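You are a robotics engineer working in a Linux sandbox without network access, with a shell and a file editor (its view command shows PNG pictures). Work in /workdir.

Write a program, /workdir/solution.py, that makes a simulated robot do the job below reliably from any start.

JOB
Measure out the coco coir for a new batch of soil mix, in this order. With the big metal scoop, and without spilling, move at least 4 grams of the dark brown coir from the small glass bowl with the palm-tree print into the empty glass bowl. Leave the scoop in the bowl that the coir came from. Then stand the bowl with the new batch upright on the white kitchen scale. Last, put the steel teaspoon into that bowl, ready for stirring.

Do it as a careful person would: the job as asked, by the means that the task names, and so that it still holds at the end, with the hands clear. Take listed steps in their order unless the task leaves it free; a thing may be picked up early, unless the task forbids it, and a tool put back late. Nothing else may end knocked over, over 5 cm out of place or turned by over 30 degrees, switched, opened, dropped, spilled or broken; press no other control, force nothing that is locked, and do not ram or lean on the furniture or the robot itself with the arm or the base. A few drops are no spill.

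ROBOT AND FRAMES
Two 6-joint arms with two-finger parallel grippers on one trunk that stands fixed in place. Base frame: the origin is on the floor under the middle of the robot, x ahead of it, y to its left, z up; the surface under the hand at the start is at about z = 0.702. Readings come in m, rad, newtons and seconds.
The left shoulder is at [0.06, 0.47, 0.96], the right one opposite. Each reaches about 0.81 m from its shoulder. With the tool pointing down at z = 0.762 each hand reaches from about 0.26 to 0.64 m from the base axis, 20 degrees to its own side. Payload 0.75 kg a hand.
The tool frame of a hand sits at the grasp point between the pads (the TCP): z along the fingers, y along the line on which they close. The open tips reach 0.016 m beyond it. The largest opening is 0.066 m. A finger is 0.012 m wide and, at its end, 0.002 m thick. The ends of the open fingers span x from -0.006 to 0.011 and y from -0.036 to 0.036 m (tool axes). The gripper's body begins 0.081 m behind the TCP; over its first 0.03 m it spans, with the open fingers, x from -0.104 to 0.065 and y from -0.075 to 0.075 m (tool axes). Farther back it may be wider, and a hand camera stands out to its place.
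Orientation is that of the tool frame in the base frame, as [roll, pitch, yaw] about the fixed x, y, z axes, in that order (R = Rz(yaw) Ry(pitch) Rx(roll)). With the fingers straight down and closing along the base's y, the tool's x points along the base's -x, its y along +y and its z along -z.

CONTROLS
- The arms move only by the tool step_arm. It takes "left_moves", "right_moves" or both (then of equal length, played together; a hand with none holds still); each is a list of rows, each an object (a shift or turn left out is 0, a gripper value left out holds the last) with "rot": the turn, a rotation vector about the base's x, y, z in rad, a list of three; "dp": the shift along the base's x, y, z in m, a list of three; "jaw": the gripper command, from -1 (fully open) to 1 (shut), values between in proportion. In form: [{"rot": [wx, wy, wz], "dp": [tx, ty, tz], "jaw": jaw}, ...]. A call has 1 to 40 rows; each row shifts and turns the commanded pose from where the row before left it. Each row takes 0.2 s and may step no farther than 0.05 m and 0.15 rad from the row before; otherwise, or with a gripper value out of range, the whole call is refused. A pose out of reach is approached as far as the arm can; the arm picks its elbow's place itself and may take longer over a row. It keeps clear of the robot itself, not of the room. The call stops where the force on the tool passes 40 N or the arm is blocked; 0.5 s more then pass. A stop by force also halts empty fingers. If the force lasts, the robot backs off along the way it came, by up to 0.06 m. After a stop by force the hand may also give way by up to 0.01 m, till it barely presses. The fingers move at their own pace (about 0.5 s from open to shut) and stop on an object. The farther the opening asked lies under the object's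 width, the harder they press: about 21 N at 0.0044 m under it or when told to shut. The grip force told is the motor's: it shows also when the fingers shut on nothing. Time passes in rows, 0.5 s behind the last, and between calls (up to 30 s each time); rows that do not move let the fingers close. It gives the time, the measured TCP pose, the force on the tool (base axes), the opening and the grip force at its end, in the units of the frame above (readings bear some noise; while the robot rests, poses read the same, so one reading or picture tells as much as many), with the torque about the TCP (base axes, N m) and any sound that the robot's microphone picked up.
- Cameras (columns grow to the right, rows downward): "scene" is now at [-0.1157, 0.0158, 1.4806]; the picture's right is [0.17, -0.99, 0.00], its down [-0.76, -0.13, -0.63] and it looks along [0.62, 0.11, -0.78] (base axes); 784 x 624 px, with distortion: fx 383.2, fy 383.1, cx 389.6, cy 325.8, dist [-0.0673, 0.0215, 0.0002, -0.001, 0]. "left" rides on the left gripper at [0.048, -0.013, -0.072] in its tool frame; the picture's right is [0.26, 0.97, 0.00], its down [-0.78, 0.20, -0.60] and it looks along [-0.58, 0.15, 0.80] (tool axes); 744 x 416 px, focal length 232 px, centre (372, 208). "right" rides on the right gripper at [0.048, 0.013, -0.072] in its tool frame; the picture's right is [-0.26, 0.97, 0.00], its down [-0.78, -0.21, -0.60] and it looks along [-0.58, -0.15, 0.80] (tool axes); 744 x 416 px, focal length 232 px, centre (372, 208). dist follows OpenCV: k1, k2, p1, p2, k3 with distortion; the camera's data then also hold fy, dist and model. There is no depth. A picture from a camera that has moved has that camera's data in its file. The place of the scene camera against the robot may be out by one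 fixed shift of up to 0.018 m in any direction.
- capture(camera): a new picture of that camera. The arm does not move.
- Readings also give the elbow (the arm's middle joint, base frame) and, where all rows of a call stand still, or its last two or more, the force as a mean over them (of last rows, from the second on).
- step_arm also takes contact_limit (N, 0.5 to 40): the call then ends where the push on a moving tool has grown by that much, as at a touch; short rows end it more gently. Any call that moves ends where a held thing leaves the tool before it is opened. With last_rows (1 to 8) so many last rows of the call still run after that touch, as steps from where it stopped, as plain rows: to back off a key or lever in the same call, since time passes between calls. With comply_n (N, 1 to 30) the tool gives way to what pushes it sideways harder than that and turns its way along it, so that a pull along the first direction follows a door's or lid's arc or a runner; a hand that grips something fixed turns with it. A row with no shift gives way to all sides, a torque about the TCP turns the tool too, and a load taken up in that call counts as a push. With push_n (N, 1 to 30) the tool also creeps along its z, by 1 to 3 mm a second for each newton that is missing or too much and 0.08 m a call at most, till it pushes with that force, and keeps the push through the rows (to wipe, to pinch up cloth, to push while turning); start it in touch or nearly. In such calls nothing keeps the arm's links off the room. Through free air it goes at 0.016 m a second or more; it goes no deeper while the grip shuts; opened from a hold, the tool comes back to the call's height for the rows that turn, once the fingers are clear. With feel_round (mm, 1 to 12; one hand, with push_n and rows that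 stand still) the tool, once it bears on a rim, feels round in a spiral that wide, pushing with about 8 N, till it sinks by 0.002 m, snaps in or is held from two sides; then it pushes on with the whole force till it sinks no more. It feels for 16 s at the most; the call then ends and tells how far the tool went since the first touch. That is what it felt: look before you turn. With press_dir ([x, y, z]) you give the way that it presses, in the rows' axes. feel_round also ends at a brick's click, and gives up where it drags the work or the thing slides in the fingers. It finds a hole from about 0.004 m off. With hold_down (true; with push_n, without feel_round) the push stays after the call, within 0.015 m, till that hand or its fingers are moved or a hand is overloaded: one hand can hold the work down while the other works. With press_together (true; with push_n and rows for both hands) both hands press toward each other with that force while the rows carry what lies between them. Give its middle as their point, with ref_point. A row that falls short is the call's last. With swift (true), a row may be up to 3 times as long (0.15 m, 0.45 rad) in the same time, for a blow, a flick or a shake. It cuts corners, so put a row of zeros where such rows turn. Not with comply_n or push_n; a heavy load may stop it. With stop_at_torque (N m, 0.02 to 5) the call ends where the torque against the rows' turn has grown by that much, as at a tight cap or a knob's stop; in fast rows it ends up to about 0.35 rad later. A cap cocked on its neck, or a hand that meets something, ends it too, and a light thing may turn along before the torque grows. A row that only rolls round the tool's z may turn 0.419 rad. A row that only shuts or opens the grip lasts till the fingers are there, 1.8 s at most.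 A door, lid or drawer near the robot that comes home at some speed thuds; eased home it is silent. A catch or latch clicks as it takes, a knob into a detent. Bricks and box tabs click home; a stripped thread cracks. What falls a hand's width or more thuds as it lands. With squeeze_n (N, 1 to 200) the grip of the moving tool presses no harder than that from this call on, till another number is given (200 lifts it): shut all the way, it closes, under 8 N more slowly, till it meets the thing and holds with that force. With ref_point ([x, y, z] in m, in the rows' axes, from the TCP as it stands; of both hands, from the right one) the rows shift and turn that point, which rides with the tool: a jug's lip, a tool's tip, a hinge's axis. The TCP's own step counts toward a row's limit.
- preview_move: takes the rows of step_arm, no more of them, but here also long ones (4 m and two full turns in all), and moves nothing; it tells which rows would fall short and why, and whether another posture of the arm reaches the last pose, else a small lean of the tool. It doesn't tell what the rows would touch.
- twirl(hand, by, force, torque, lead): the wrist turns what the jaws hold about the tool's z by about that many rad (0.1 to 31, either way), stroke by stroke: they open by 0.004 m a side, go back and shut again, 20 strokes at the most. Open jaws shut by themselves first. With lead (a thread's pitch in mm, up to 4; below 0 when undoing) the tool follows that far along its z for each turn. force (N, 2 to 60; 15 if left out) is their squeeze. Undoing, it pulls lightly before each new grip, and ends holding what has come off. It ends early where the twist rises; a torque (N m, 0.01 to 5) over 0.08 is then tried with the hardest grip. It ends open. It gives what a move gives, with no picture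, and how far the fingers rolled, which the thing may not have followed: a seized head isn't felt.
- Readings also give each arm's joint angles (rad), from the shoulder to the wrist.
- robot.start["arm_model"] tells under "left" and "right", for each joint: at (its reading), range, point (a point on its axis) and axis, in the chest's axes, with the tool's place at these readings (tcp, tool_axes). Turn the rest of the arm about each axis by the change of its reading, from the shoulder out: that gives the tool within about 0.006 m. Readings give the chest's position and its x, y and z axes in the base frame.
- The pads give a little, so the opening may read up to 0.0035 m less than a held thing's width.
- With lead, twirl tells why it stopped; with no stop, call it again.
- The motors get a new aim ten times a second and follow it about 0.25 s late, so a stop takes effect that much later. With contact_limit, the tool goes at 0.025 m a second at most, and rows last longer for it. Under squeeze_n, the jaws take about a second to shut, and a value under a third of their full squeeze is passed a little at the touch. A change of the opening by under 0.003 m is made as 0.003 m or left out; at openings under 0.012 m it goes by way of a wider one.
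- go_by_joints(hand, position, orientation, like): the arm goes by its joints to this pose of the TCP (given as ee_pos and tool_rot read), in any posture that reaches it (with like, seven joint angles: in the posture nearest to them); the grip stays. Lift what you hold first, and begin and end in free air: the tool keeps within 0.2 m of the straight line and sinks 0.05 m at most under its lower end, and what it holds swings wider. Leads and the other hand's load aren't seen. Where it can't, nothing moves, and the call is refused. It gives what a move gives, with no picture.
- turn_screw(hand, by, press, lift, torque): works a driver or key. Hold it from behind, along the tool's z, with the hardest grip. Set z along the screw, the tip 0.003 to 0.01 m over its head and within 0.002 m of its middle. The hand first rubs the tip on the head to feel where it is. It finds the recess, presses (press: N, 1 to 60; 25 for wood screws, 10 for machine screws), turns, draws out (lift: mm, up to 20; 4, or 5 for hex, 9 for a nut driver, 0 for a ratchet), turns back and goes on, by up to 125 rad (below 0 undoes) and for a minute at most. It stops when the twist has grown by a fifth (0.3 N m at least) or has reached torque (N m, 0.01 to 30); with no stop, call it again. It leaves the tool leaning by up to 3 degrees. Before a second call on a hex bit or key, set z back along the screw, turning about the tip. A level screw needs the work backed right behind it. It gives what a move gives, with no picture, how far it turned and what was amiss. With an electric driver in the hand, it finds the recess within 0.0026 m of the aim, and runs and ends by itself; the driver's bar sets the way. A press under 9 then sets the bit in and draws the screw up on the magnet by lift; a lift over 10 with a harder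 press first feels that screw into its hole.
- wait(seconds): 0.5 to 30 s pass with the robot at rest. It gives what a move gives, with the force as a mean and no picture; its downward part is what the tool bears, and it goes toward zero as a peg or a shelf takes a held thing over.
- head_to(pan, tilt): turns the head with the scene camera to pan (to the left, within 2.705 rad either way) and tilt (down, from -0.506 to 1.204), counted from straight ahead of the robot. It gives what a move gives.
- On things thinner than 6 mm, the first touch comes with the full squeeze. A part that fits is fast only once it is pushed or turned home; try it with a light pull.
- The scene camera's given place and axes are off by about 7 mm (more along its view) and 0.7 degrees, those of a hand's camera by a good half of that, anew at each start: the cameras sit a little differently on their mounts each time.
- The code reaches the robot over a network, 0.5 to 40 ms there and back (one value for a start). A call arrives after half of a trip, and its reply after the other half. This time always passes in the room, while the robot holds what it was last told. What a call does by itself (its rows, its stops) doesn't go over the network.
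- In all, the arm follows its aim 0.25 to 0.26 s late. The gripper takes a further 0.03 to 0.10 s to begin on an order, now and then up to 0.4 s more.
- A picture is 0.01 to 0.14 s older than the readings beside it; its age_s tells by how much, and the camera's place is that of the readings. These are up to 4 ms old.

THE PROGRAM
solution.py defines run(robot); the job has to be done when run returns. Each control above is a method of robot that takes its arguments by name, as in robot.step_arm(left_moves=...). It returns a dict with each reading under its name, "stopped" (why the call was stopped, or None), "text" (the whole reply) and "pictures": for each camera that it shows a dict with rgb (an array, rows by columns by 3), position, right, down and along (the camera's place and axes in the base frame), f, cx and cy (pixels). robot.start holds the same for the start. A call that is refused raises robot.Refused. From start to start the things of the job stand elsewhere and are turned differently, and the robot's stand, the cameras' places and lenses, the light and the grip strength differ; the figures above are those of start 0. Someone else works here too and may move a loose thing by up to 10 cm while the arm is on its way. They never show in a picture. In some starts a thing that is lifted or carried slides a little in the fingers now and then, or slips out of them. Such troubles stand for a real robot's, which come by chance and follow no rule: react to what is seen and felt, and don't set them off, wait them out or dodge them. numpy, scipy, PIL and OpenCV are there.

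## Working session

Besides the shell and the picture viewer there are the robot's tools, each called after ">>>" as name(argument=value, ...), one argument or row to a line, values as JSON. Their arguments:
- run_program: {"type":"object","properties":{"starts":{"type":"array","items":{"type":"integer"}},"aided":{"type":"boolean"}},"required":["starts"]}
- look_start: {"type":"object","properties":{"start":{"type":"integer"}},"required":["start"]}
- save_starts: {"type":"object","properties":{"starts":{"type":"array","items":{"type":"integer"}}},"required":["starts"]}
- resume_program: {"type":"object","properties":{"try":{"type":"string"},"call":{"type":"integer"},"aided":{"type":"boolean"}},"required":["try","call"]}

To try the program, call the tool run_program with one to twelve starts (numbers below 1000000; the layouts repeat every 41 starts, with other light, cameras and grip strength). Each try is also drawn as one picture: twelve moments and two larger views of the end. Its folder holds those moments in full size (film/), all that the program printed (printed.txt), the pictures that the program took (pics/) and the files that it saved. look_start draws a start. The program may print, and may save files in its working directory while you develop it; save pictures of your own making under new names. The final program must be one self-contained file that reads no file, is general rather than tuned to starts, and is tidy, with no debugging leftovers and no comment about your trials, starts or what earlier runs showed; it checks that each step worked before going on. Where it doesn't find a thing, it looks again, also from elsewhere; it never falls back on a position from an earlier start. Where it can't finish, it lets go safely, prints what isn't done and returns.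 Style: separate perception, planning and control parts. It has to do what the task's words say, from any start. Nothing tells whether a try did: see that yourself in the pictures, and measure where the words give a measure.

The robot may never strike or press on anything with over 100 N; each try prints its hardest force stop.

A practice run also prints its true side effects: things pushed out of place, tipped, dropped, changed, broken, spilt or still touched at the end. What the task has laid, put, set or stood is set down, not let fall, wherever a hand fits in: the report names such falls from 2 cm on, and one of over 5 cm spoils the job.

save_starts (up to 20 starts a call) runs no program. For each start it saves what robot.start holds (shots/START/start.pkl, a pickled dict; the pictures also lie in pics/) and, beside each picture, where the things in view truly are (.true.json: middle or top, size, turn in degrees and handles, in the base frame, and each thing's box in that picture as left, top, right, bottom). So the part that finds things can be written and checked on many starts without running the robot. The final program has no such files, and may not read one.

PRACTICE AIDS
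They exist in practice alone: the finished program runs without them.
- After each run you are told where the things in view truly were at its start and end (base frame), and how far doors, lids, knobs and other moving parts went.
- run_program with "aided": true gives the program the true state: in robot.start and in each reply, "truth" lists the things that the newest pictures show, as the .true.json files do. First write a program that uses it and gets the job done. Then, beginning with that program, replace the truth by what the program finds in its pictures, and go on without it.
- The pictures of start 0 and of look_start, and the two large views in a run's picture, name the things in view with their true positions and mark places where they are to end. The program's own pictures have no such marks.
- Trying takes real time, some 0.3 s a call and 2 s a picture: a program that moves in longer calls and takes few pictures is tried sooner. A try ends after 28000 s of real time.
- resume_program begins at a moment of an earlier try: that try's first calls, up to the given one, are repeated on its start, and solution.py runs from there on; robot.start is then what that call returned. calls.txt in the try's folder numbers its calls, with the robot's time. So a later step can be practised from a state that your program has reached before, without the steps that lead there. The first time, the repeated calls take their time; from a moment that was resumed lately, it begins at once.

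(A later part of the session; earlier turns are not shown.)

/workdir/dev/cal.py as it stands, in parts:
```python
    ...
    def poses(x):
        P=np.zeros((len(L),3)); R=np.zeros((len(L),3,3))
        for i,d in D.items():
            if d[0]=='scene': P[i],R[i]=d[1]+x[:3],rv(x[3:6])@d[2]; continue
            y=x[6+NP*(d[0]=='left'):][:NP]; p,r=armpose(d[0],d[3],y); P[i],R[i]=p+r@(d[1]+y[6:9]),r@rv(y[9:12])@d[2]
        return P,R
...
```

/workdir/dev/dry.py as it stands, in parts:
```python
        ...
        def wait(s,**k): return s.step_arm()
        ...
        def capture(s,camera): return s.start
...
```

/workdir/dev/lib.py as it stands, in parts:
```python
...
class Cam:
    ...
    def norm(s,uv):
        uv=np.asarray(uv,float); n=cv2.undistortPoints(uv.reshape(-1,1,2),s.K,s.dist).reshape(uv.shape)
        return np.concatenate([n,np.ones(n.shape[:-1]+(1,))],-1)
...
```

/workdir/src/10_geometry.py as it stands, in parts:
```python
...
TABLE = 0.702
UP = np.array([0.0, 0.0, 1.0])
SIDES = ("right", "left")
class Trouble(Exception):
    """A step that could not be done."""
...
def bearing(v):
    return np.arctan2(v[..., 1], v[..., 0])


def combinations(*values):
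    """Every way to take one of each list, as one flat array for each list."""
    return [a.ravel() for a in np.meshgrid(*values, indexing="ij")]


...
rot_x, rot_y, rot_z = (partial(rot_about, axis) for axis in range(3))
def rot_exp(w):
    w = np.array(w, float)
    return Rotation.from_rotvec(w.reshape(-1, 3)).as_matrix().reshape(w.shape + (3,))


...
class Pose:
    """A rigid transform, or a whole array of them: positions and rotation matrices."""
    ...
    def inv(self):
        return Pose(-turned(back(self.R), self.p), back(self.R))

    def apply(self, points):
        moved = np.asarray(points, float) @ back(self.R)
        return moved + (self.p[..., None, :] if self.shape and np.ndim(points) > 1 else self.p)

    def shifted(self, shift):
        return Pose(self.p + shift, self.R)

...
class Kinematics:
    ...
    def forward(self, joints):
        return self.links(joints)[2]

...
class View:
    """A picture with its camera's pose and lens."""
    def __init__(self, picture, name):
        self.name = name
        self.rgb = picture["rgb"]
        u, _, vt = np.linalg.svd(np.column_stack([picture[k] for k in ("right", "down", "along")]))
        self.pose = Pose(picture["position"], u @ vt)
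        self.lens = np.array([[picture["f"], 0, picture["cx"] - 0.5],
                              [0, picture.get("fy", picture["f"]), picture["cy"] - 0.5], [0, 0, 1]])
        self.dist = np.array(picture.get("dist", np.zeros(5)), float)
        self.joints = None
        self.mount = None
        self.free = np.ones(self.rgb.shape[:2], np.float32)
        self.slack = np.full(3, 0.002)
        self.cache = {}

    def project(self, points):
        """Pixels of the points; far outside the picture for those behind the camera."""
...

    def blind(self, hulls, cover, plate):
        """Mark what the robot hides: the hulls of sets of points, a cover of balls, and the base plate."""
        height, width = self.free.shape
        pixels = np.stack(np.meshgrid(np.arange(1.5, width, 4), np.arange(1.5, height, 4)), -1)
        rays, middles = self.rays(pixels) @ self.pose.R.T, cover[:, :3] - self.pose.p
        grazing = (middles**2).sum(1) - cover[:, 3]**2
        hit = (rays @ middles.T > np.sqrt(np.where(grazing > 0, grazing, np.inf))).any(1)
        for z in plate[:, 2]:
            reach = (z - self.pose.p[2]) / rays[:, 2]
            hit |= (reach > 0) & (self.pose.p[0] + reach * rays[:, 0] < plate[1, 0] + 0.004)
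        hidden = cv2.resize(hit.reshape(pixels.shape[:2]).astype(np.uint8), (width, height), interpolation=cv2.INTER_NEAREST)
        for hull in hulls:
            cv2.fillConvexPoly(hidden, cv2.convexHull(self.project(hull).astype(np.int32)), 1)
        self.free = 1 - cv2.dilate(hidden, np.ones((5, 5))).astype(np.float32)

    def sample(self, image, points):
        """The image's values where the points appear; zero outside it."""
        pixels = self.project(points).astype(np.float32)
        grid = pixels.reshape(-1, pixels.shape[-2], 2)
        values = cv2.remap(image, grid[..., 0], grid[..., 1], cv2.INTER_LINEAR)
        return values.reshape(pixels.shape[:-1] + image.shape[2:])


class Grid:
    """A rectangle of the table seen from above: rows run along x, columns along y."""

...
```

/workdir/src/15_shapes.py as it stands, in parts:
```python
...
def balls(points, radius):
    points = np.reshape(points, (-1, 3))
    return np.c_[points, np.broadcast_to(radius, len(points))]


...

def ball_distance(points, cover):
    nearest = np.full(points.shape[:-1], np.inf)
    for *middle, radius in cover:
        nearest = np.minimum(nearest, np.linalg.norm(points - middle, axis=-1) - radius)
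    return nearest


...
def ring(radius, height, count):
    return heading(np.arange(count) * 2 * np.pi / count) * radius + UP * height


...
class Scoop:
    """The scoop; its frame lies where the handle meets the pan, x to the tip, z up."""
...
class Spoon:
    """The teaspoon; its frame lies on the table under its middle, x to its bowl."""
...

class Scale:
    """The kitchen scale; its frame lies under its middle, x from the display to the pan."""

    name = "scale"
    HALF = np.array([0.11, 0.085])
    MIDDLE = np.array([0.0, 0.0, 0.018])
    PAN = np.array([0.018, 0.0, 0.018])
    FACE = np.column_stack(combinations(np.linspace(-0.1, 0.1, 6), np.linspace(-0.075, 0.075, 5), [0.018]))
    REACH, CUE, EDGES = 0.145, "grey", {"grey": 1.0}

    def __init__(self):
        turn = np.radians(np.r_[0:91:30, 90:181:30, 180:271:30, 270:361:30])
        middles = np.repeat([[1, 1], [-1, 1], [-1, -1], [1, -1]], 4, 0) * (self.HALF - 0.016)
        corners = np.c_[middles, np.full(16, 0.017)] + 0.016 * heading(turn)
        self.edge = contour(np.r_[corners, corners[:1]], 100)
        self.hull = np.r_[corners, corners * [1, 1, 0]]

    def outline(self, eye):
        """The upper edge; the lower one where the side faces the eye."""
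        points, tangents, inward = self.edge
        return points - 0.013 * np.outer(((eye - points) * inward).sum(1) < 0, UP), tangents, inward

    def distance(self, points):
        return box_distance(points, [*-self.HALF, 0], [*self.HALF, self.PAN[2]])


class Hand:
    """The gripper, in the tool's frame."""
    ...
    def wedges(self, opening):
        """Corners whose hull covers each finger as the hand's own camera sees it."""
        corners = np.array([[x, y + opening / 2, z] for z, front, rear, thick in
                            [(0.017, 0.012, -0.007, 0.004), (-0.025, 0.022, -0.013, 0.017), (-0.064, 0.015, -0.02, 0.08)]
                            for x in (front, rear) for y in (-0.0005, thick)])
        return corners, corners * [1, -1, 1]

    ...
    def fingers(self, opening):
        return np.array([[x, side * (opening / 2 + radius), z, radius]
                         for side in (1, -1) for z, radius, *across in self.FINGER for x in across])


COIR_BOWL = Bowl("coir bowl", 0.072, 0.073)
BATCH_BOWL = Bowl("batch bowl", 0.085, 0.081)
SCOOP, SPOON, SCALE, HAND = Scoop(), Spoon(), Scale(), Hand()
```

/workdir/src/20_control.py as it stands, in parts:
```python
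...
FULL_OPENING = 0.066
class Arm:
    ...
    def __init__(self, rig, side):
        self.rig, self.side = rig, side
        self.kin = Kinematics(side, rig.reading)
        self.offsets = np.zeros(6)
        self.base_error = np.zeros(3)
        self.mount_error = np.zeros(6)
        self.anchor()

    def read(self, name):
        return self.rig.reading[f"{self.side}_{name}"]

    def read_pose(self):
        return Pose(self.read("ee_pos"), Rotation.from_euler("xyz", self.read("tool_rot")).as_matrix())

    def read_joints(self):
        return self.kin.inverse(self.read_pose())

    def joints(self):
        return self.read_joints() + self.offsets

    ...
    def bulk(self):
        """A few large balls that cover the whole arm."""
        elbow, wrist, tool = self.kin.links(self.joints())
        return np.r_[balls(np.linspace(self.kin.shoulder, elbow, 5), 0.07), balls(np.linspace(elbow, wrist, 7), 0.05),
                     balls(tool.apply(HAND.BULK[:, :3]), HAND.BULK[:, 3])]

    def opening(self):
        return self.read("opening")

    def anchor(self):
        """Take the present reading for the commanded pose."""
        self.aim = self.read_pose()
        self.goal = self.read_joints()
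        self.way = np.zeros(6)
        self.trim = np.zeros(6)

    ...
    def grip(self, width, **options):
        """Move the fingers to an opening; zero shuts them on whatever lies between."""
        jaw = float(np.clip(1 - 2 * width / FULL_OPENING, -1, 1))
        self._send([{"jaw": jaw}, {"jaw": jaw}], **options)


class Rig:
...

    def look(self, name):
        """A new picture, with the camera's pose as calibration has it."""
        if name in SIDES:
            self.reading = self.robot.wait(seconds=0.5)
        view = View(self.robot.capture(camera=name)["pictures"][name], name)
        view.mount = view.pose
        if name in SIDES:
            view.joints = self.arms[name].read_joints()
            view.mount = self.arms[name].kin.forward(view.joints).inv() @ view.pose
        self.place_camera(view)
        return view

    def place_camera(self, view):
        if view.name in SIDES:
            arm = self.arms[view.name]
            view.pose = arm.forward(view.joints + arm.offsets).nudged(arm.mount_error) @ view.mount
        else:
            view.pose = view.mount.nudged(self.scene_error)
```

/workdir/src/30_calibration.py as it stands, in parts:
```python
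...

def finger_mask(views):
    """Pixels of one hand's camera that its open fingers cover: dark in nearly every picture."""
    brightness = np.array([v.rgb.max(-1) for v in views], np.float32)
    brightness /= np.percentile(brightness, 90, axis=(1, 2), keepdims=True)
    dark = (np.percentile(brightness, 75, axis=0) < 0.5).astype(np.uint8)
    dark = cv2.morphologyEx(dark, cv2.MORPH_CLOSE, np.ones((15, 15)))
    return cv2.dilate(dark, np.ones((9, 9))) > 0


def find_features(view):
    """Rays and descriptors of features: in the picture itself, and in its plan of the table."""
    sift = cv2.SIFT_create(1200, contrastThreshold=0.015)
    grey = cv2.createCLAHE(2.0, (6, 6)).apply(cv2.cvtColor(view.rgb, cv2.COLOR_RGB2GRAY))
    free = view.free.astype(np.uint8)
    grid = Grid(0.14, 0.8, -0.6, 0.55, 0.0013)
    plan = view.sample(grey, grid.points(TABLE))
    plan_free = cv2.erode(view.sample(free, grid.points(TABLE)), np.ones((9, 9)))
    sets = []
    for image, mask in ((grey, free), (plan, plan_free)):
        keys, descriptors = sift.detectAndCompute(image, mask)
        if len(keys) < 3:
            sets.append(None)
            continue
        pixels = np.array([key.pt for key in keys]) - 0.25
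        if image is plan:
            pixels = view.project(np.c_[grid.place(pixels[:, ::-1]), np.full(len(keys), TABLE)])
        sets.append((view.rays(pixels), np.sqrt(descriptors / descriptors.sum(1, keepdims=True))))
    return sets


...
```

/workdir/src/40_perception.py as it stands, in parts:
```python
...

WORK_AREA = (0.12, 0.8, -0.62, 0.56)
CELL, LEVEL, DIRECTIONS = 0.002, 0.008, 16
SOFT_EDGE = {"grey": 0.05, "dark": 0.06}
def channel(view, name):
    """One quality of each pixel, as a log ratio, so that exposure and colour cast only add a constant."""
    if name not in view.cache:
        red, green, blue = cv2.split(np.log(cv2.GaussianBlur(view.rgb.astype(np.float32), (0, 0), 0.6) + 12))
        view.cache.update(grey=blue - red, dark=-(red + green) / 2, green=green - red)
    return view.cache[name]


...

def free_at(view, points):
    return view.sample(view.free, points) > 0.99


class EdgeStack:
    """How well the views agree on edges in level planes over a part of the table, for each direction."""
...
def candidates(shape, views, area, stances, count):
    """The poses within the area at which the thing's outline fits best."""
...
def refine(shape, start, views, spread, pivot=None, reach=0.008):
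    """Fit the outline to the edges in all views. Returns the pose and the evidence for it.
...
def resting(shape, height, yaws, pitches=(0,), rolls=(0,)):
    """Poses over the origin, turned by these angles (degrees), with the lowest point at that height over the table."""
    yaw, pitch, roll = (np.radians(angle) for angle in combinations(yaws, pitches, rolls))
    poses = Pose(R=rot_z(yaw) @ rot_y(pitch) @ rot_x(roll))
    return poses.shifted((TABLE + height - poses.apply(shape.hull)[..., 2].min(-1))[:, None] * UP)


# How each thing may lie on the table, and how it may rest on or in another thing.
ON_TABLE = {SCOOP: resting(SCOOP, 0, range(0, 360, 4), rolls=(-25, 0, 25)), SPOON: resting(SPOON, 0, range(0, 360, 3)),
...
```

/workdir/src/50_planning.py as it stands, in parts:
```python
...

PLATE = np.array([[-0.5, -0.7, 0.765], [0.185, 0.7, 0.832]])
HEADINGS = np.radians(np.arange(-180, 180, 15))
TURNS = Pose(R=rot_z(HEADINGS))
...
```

View /workdir/view/m1.png

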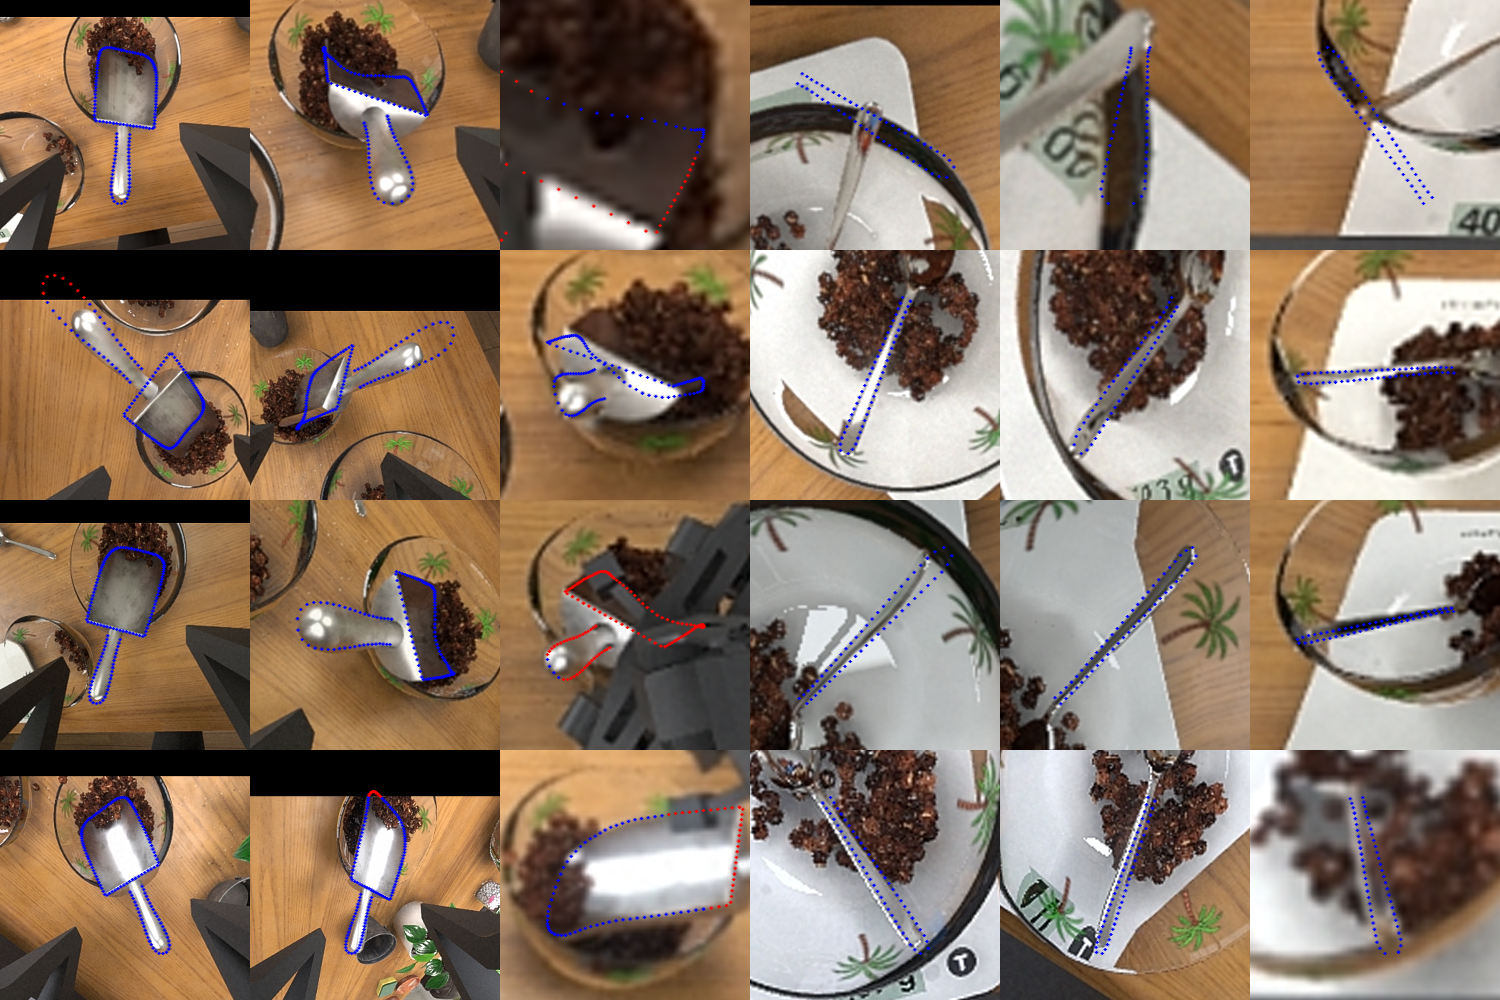

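```bash
cd /workdir; export OMP_NUM_THREADS=1 OPENBLAS_NUM_THREADS=1; cp -r src dev/src_0500; python3 - <<'E'
import re
def sub(path,a,b,n=1):
    s=open(path).read(); assert s.count(a)>=1,(path,a); open(path,'w').write(s.replace(a,b) if n==0 else s.replace(a,b,n))
G,S,C,K,P_,L,J=['src/'+f for f in ('10_geometry.py','15_shapes.py','20_control.py','30_calibration.py','40_perception.py','50_planning.py','60_job.py')]
# geometry
sub(G,'''UP = np.array''','''PLATE = np.array([[-0.5, -0.7, 0.765], [0.185, 0.7, 0.832]])
UP = np.array''')
sub(L,'PLATE = np.array([[-0.5, -0.7, 0.765], [0.185, 0.7, 0.832]])\n','')
s=open(G).read(); a=s.index('    def blind('); b=s.index('    def sample(')
s=s[:a]+'''    def silhouette(self, points):
        """The pixels that the hull of the points covers, with a small border."""
        pixels, inside = self.project(points), np.zeros(self.free.shape, np.float32)
        if (pixels > -1e4).all():
            cv2.fillConvexPoly(inside, cv2.convexHull(pixels.astype(np.int32)), 1)
        return cv2.dilate(inside, np.ones((5, 5)))

    def hide(self, points):
        self.free *= 1 - self.silhouette(points)

    def hide_robot(self, cover):
        """Mark what the robot's base plate and a cover of balls hide."""
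        height, width = self.free.shape
        pixels = np.stack(np.meshgrid(np.arange(1.5, width, 4), np.arange(1.5, height, 4)), -1)
        rays, middles = self.rays(pixels) @ self.pose.R.T, cover[:, :3] - self.pose.p
        grazing = (middles**2).sum(1) - cover[:, 3]**2
        hit = (rays @ middles.T > np.sqrt(np.where(grazing > 0, grazing, np.inf))).any(1)
        for z in PLATE[:, 2]:
            reach = (z - self.pose.p[2]) / rays[:, 2]
            hit |= (reach > 0) & (self.pose.p[0] + reach * rays[:, 0] < PLATE[1, 0] + 0.004)
        hidden = cv2.resize(hit.reshape(pixels.shape[:2]).astype(np.float32), (width, height))
        self.free *= cv2.dilate(hidden, np.ones((3, 3))) == 0

'''+s[b:]
s=s.replace('''        self.joints = None
        self.mount = None
''','''        self.mount, self.joints = self.pose, None
''')
s=s.replace('''        return values.reshape(pixels.shape[:-1] + image.shape[2:])
''','''        return values.reshape(pixels.shape[:-1] + image.shape[2:])

    def shows(self, points):
        return self.sample(self.free, points) > 0.99
''')
open(G,'w').write(s)
# shapes
sub(S,'''class Scale:''','''class SpoonHandle(Spoon):
    """What shows of the teaspoon in a bowl: its handle, darker than the ground."""

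    CUE, EDGES = "dark", {"dark": 1.0, "grey": 1.0}

    def outline(self, eye):
        return self.edge[:, self.edge[0, :, 0] < 0.02]


class Scale:''')
sub(S,'SCOOP, SPOON, SCALE, HAND = Scoop(), Spoon(), Scale(), Hand()','SCOOP, SPOON, SPOON_HANDLE, SCALE, HAND = Scoop(), Spoon(), SpoonHandle(), Scale(), Hand()')
sub(S,'''def ball_distance(''','''def placed(pose, cover):
    return balls(pose.apply(cover[:, :3]), cover[:, 3])


def ball_distance(''')
# control
sub(C,'''        self.mount_error = np.zeros(6)
        self.anchor()
''','''        self.mount_error = np.zeros(6)
        self.anchor()
        self.camera = View(rig.reading["pictures"][side], side)
        self.camera.pose = self.read_pose().inv() @ self.camera.pose
        for wedge in HAND.wedges(FULL_OPENING):
            self.camera.hide(wedge)
''')
sub(C,'''                     balls(tool.apply(HAND.BULK[:, :3]), HAND.BULK[:, 3])]
''','''                     placed(tool, HAND.BULK)]

    def cover(self, with_hand):
        """Balls that cover the arm closely."""
        elbow, wrist, tool = self.kin.links(self.joints())
        links = np.r_[balls(np.linspace(self.kin.shoulder, elbow, 8), 0.045), balls(np.linspace(elbow, wrist, 10), 0.038)]
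        return np.r_[links, placed(tool, np.r_[HAND.fingers(self.opening()), HAND.BODY])] if with_hand else links
''')
s=open(C).read(); a=s.index('    def look(self, name):'); b=s.index('    def place_camera')
s=s[:a]+'''    def look(self, name):
        """A new picture, with the camera's pose as calibration has it and the robot's own parts masked."""
        arm = self.arms.get(name)
        if arm:
            self.reading = self.robot.wait(seconds=0.5)
        view = View(self.robot.capture(camera=name)["pictures"][name], name)
        if arm:
            view.joints = arm.read_joints()
            view.mount = arm.kin.forward(view.joints).inv() @ view.pose
        self.place_camera(view)
        view.hide_robot(np.concatenate([other.cover(other is not arm) for other in self.arms.values()]))
        if arm:
            for wedge in HAND.wedges(arm.opening() + (0.012 if arm.opening() < 0.02 else 0)):
                view.hide((view.pose @ view.mount.inv()).apply(wedge))
        return view

'''+s[b:]
open(C,'w').write(s)
# calibration
s=open(K).read(); a=s.index('def finger_mask'); b=s.index('def find_features'); open(K,'w').write(s[:a]+s[b:])
# perception
s=open(P_).read()
s=s.replace('''def free_at(view, points):
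    return view.sample(view.free, points) > 0.99


''','')
s=re.sub(r'free_at\(view, ([^()]*(?:\([^()]*\))?)\)',r'view.shows(\1)',s)
a=s.index('# How each thing may lie')
s=s[:a]+'''# How each thing may lie on the table, and how far a fit may move and turn it from there.
ON_TABLE = {SCOOP: resting(SCOOP, 0, range(0, 360, 4), rolls=(-25, 0, 25)), SPOON: resting(SPOON, 0, range(0, 360, 3)),
            SCALE: resting(SCALE, 0, range(0, 180, 2)), COIR_BOWL: resting(COIR_BOWL, 0, [0]),
            BATCH_BOWL: resting(BATCH_BOWL, 0, [0])}
UPRIGHT = [0.02, 0.02, 0.0005, 0.002, 0.002, 1e-6]
SPREAD = {SCOOP: [0.02, 0.02, 0.001, 0.4, 0.02, 0.2], SPOON: [0.02, 0.02, 0.0005, 0.02, 0.005, 0.2],
          SCALE: [0.02, 0.02, 0.0005, 0.002, 0.002, 0.1], COIR_BOWL: UPRIGHT, BATCH_BOWL: UPRIGHT}
# How a utensil may lean in a bowl: what shows of it, its stances, and how far from the bowl's middle.
LEANING = {SCOOP: (SCOOP, resting(SCOOP, 0.008, range(0, 360, 6), (26, 34, 42), (-25, 0, 25)), 0.09),
           SPOON: (SPOON_HANDLE, resting(SPOON, 0.008, range(0, 360, 5), (24, 32, 40)), 0.04)}
LOOSE = [0.015, 0.015, 0.006, 0.4, 0.15, 0.2]
# The share of an outline that chance edges may cover, and the least share that counts as the thing.
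CHANCE = {SCOOP: (0.17, 0.26), SPOON: (0.15, 0.25), SPOON_HANDLE: (0.2, 0.3), SCALE: (0.2, 0.3),
          COIR_BOWL: (0.1, 0.18), BATCH_BOWL: (0.1, 0.2)}


def square(middle, half):
    return np.repeat(middle[:2], 2) + half * np.array([-1, 1, -1, 1])


def share_of(points, views, name, level):
    """The share of the points that have more than that level of a quality, over all views that show them."""
    passed = [view.sample(channel(view, name), points)[view.shows(points)] > level for view in views]
    return np.concatenate(passed + [[0]]).mean()


def likeness(shape, pose, views):
    """From 0 to 1, how well the colours suit the thing: palms on the bowls, steel or white for the rest."""
    if isinstance(shape, Bowl):
        wall = np.concatenate([ring(shape.radius * 0.95, shape.height * level, 60) for level in (0.62, 0.7, 0.78)])
        return min(share_of(pose.apply(wall), views, "green", 0.05) / 0.08, 1)
    return min(share_of(pose.apply(shape.FACE), views, "grey", -0.45) / 0.6, 1)


def facing_scale(pose, views):
    """The scale's pose, turned round if its display and key show at the far end."""
    marks = np.zeros(2)
    for k, sign in enumerate((-1, 1)):
        end = pose.apply(np.column_stack(combinations(sign * np.linspace(0.075, 0.095, 4), np.linspace(-0.06, 0.06, 25),
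                                                      SCALE.PAN[2:])))
        for view in views:
            darkness = view.sample(channel(view, "dark"), end)[view.shows(end)]
            marks[k] += np.abs(darkness - np.median(darkness)).sum() if len(darkness) > 50 else 0
    return pose if marks[0] >= marks[1] else pose @ Pose(R=rot_z(np.pi))


def best_fit(shape, starts, views, spread, trust, pivot=None):
    """The best fit from these starts, or None if none is the thing; trust tells how likely a pose is (0 to 1)."""
    chance, least = CHANCE[shape]

    def fit(start):
        pose, evidence = refine(shape, start, views, spread, pivot)
        worth = (evidence * trust(pose) - chance).sum()
        return worth, worth / max(len(evidence), 1) + chance, pose

    fits = sorted(map(fit, starts), key=lambda result: -result[0])
    if isinstance(shape, (Scoop, Spoon)) and pivot is None:
        fits += [fit(fits[0][2] @ Pose([along, 0, 0])) for along in (-0.024, -0.012, 0.012, 0.024)]
    worth, share, pose = max(fits, key=lambda result: result[0])
    return pose if worth > 4 and share > least else None


def vacant(shape, pose, poses):
    """Whether a thing could stand there without running into the others."""
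    points = pose.apply(shape.hull)
    for other, place in poses.items():
        if other is not shape and isinstance(other, (Bowl, Scale)):
            inner = place.inv().apply(points)
            inside = np.hypot(*inner.T[:2]) < 0.5 * other.radius if other is not SCALE else other.distance(inner) < -0.006
            if inside.mean() > 0.1:
                return False
    return True


def find(shape, poses, views):
    """Where the views show a thing on the table, apart from the things with known poses; or None."""
    starts = candidates(shape, views, WORK_AREA, ON_TABLE[shape], 8)
    pose = best_fit(shape, starts, views, SPREAD[shape], lambda fit: likeness(shape, fit, views) * vacant(shape, fit, poses))
    return facing_scale(pose, views) if shape is SCALE and pose else pose


def holds_tip(bowl, place, shape, pose):
    """Whether a utensil's working end lies down in a bowl."""
    tip = place.inv().apply(pose.apply(shape.TIP))
    return np.hypot(*tip[:2]) < 0.9 * bowl.radius and tip[2] < 0.6 * bowl.height


def leaning_in(bowl, place, shape, guess, views):
    """Where the views show a utensil that leans in a bowl, or None."""
    look, stances, reach = LEANING[shape]
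    starts = candidates(look, views, square(place.p, reach), stances.shifted(UP * (place.p[2] - TABLE)), 6) + [guess]
    return best_fit(look, starts, views, LOOSE, partial(holds_tip, bowl, place, shape))


def locate(shape, poses, views):
    """Where the views show a thing at rest near its last known pose, or None."""
    guess, stances = poses[shape], ON_TABLE[shape]
    raised = guess.apply(shape.MIDDLE)[2] > stances[0].apply(shape.MIDDLE)[2] + 0.01
    if raised and shape in LEANING:
        for bowl in (BATCH_BOWL, COIR_BOWL):
            if np.linalg.norm((guess.apply(shape.TIP) - poses[bowl].p)[:2]) < bowl.radius + 0.02:
                pose = leaning_in(bowl, poses[bowl], shape, guess, views)
                if pose:
                    return pose
    starts = candidates(shape, views, square(guess.p, 0.13), stances, 6) + ([] if raised else [guess])
    if raised and shape is BATCH_BOWL:
        starts += candidates(shape, views, square(poses[SCALE].p, 0.08), stances.shifted(UP * SCALE.PAN[2]), 3)
    pose = best_fit(shape, starts, views, SPREAD[shape],
                    lambda fit: vacant(shape, fit, poses) * (isinstance(shape, Bowl) or likeness(shape, fit, views)))
    if pose is None:
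        return None
    turn = bearing(guess.R[:, 0]) - bearing(pose.R[:, 0])
    if shape is SCALE:
        return pose @ Pose(R=rot_z(np.pi * np.round(turn / np.pi)))
    return pose @ Pose(R=rot_z(turn)) if isinstance(shape, Bowl) else pose


def in_hand(shape, guess, grip, views):
    """The pose of a held thing, which may have turned about the grip's middle or slid in the fingers; or None."""
    if shape is SCOOP:
        axes, angles = guess.R, combinations([0, -15, 15], [0, -12, 12, 24], [0])
    else:
        axes, angles = grip.R, combinations([0, -6, 6], [0, -8, 8], [0])
    pivot = Pose(grip.p, axes)
    starts = pivot @ Pose(R=rot_exp(np.radians(np.column_stack(angles)))) @ pivot.inv() @ guess
    return best_fit(shape, [starts[k] for k in range(starts.shape[0])], views, [0.006, 0.004, 0.004, 0.15, 0.15, 0.06],
                    lambda fit: 1.0, grip.p)


def coir_grams(place, view):
    """The least weight of the dark crumbs on the batch bowl's floor, by the area that they cover."""
    grid = Grid(-0.06, 0.06, -0.06, 0.06, 0.0005)
    floor = place.apply(grid.points(0.009))
    seen = view.shows(floor) & (np.hypot(grid.x, grid.y) < 0.06)
    if seen.mean() < 0.6:
        raise Trouble("the batch bowl's floor is hidden")
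    green = np.log(view.sample(cv2.GaussianBlur(view.rgb[..., 1].astype(np.float32), (0, 0), 0.8), floor) + 4)
    dark = ndimage.binary_opening(seen & (green < np.percentile(green[seen], 75) - 0.5), np.ones((5, 5)))
    return dark.sum() * grid.cell**2 * COIR_GRAMS_PER_M2


class Clutter:
    """The room that other things take up: what no view sees through to the bare table, and leaves."""

    GRID, HEIGHTS = Grid(0.2, 0.84, -0.62, 0.48, 0.01), np.arange(0.015, 0.32, 0.01)

    def __init__(self, poses, views):
        points = np.stack([self.GRID.points(TABLE + height) for height in self.HEIGHTS], 2)
        taken, bare, green = np.zeros((3,) + points.shape[:-1])
        for view in views:
            known = sum(view.silhouette(pose.apply(np.r_[shape.hull, shape.outline(UP)[0]])) for shape, pose in poses.items())
            seen, wood = view.shows(points), view.sample(self.wood(view), points) > 0.5
            bare += seen & wood
            taken += seen & ~wood & (view.sample(known, points) < 0.5)
            green += seen & (view.sample(channel(view, "green"), points) > 0.2)
        standing = np.logical_and.accumulate((taken >= 2) & (taken >= 3 * bare), 2)
        leaves = (green >= 4) & (green > 0.6 * taken) & (bare == 0)
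        solid = ndimage.binary_opening(standing | leaves, np.ones((2, 2, 1)))
        # Glass stands higher than what it holds.
        solid |= solid[..., 2:3] & (self.HEIGHTS < 0.08)
        self.clearance = ndimage.distance_transform_edt(~solid) * self.GRID.cell if solid.any() else np.ones(solid.shape)

    @staticmethod
    def wood(view):
        red, green, blue = cv2.split(np.log(cv2.GaussianBlur(view.rgb.astype(np.float32), (0, 0), 1.0) + 2))
        rough = cv2.GaussianBlur(np.abs(red - cv2.GaussianBlur(red, (0, 0), 3)), (0, 0), 1.5)
        brown = (np.abs(red - green - 0.375) < 0.275) & (green - blue > 0.18) & (red > np.log(40))
        return (brown & (rough < 0.05)).astype(np.float32)

    def distance(self, points):
        cells = (points - [*self.GRID.origin, TABLE + self.HEIGHTS[0]]) / self.GRID.cell
        index = np.clip(np.round(cells), 0, np.array(self.clearance.shape) - 1).astype(int)
        beyond = np.linalg.norm(cells - index, axis=-1) * self.GRID.cell
        return np.hypot(self.clearance[tuple(np.moveaxis(index, -1, 0))], beyond) - 0.007
'''
s=s.replace('''WORK_AREA = (0.12, 0.8, -0.62, 0.56)
''','''WORK_AREA = np.array([0.12, 0.8, -0.62, 0.56])
COIR_GRAMS_PER_M2 = 2200
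''')
open(P_,'w').write(s)
E
grep -n "shows\|free_at" src/*.py
```

```text
src/10_geometry.py:248:    def shows(self, points):
src/15_shapes.py:7:# as an eye sees it: points, their tangents, and the side on which the picture shows more of its CUE.
src/15_shapes.py:167:    """What shows of the teaspoon in a bowl: its handle, darker than the ground."""
src/40_perception.py:36:                seen = cv2.erode(view.shows(points).astype(np.float32), np.ones((3, 3)))
src/40_perception.py:92:    seen = view.shows(points)
src/40_perception.py:162:# How a utensil may lean in a bowl: what shows of it, its stances, and how far from the bowl's middle.
src/40_perception.py:177:    passed = [view.sample(channel(view, name), points)[view.shows(points)] > level for view in views]
src/40_perception.py:196:            darkness = view.sample(channel(view, "dark"), end)[view.shows(end)]
src/40_perception.py:288:    seen = view.shows(floor) & (np.hypot(grid.x, grid.y) < 0.06)
src/40_perception.py:306:            seen, wood = view.shows(points), view.sample(self.wood(view), points) > 0.5
```

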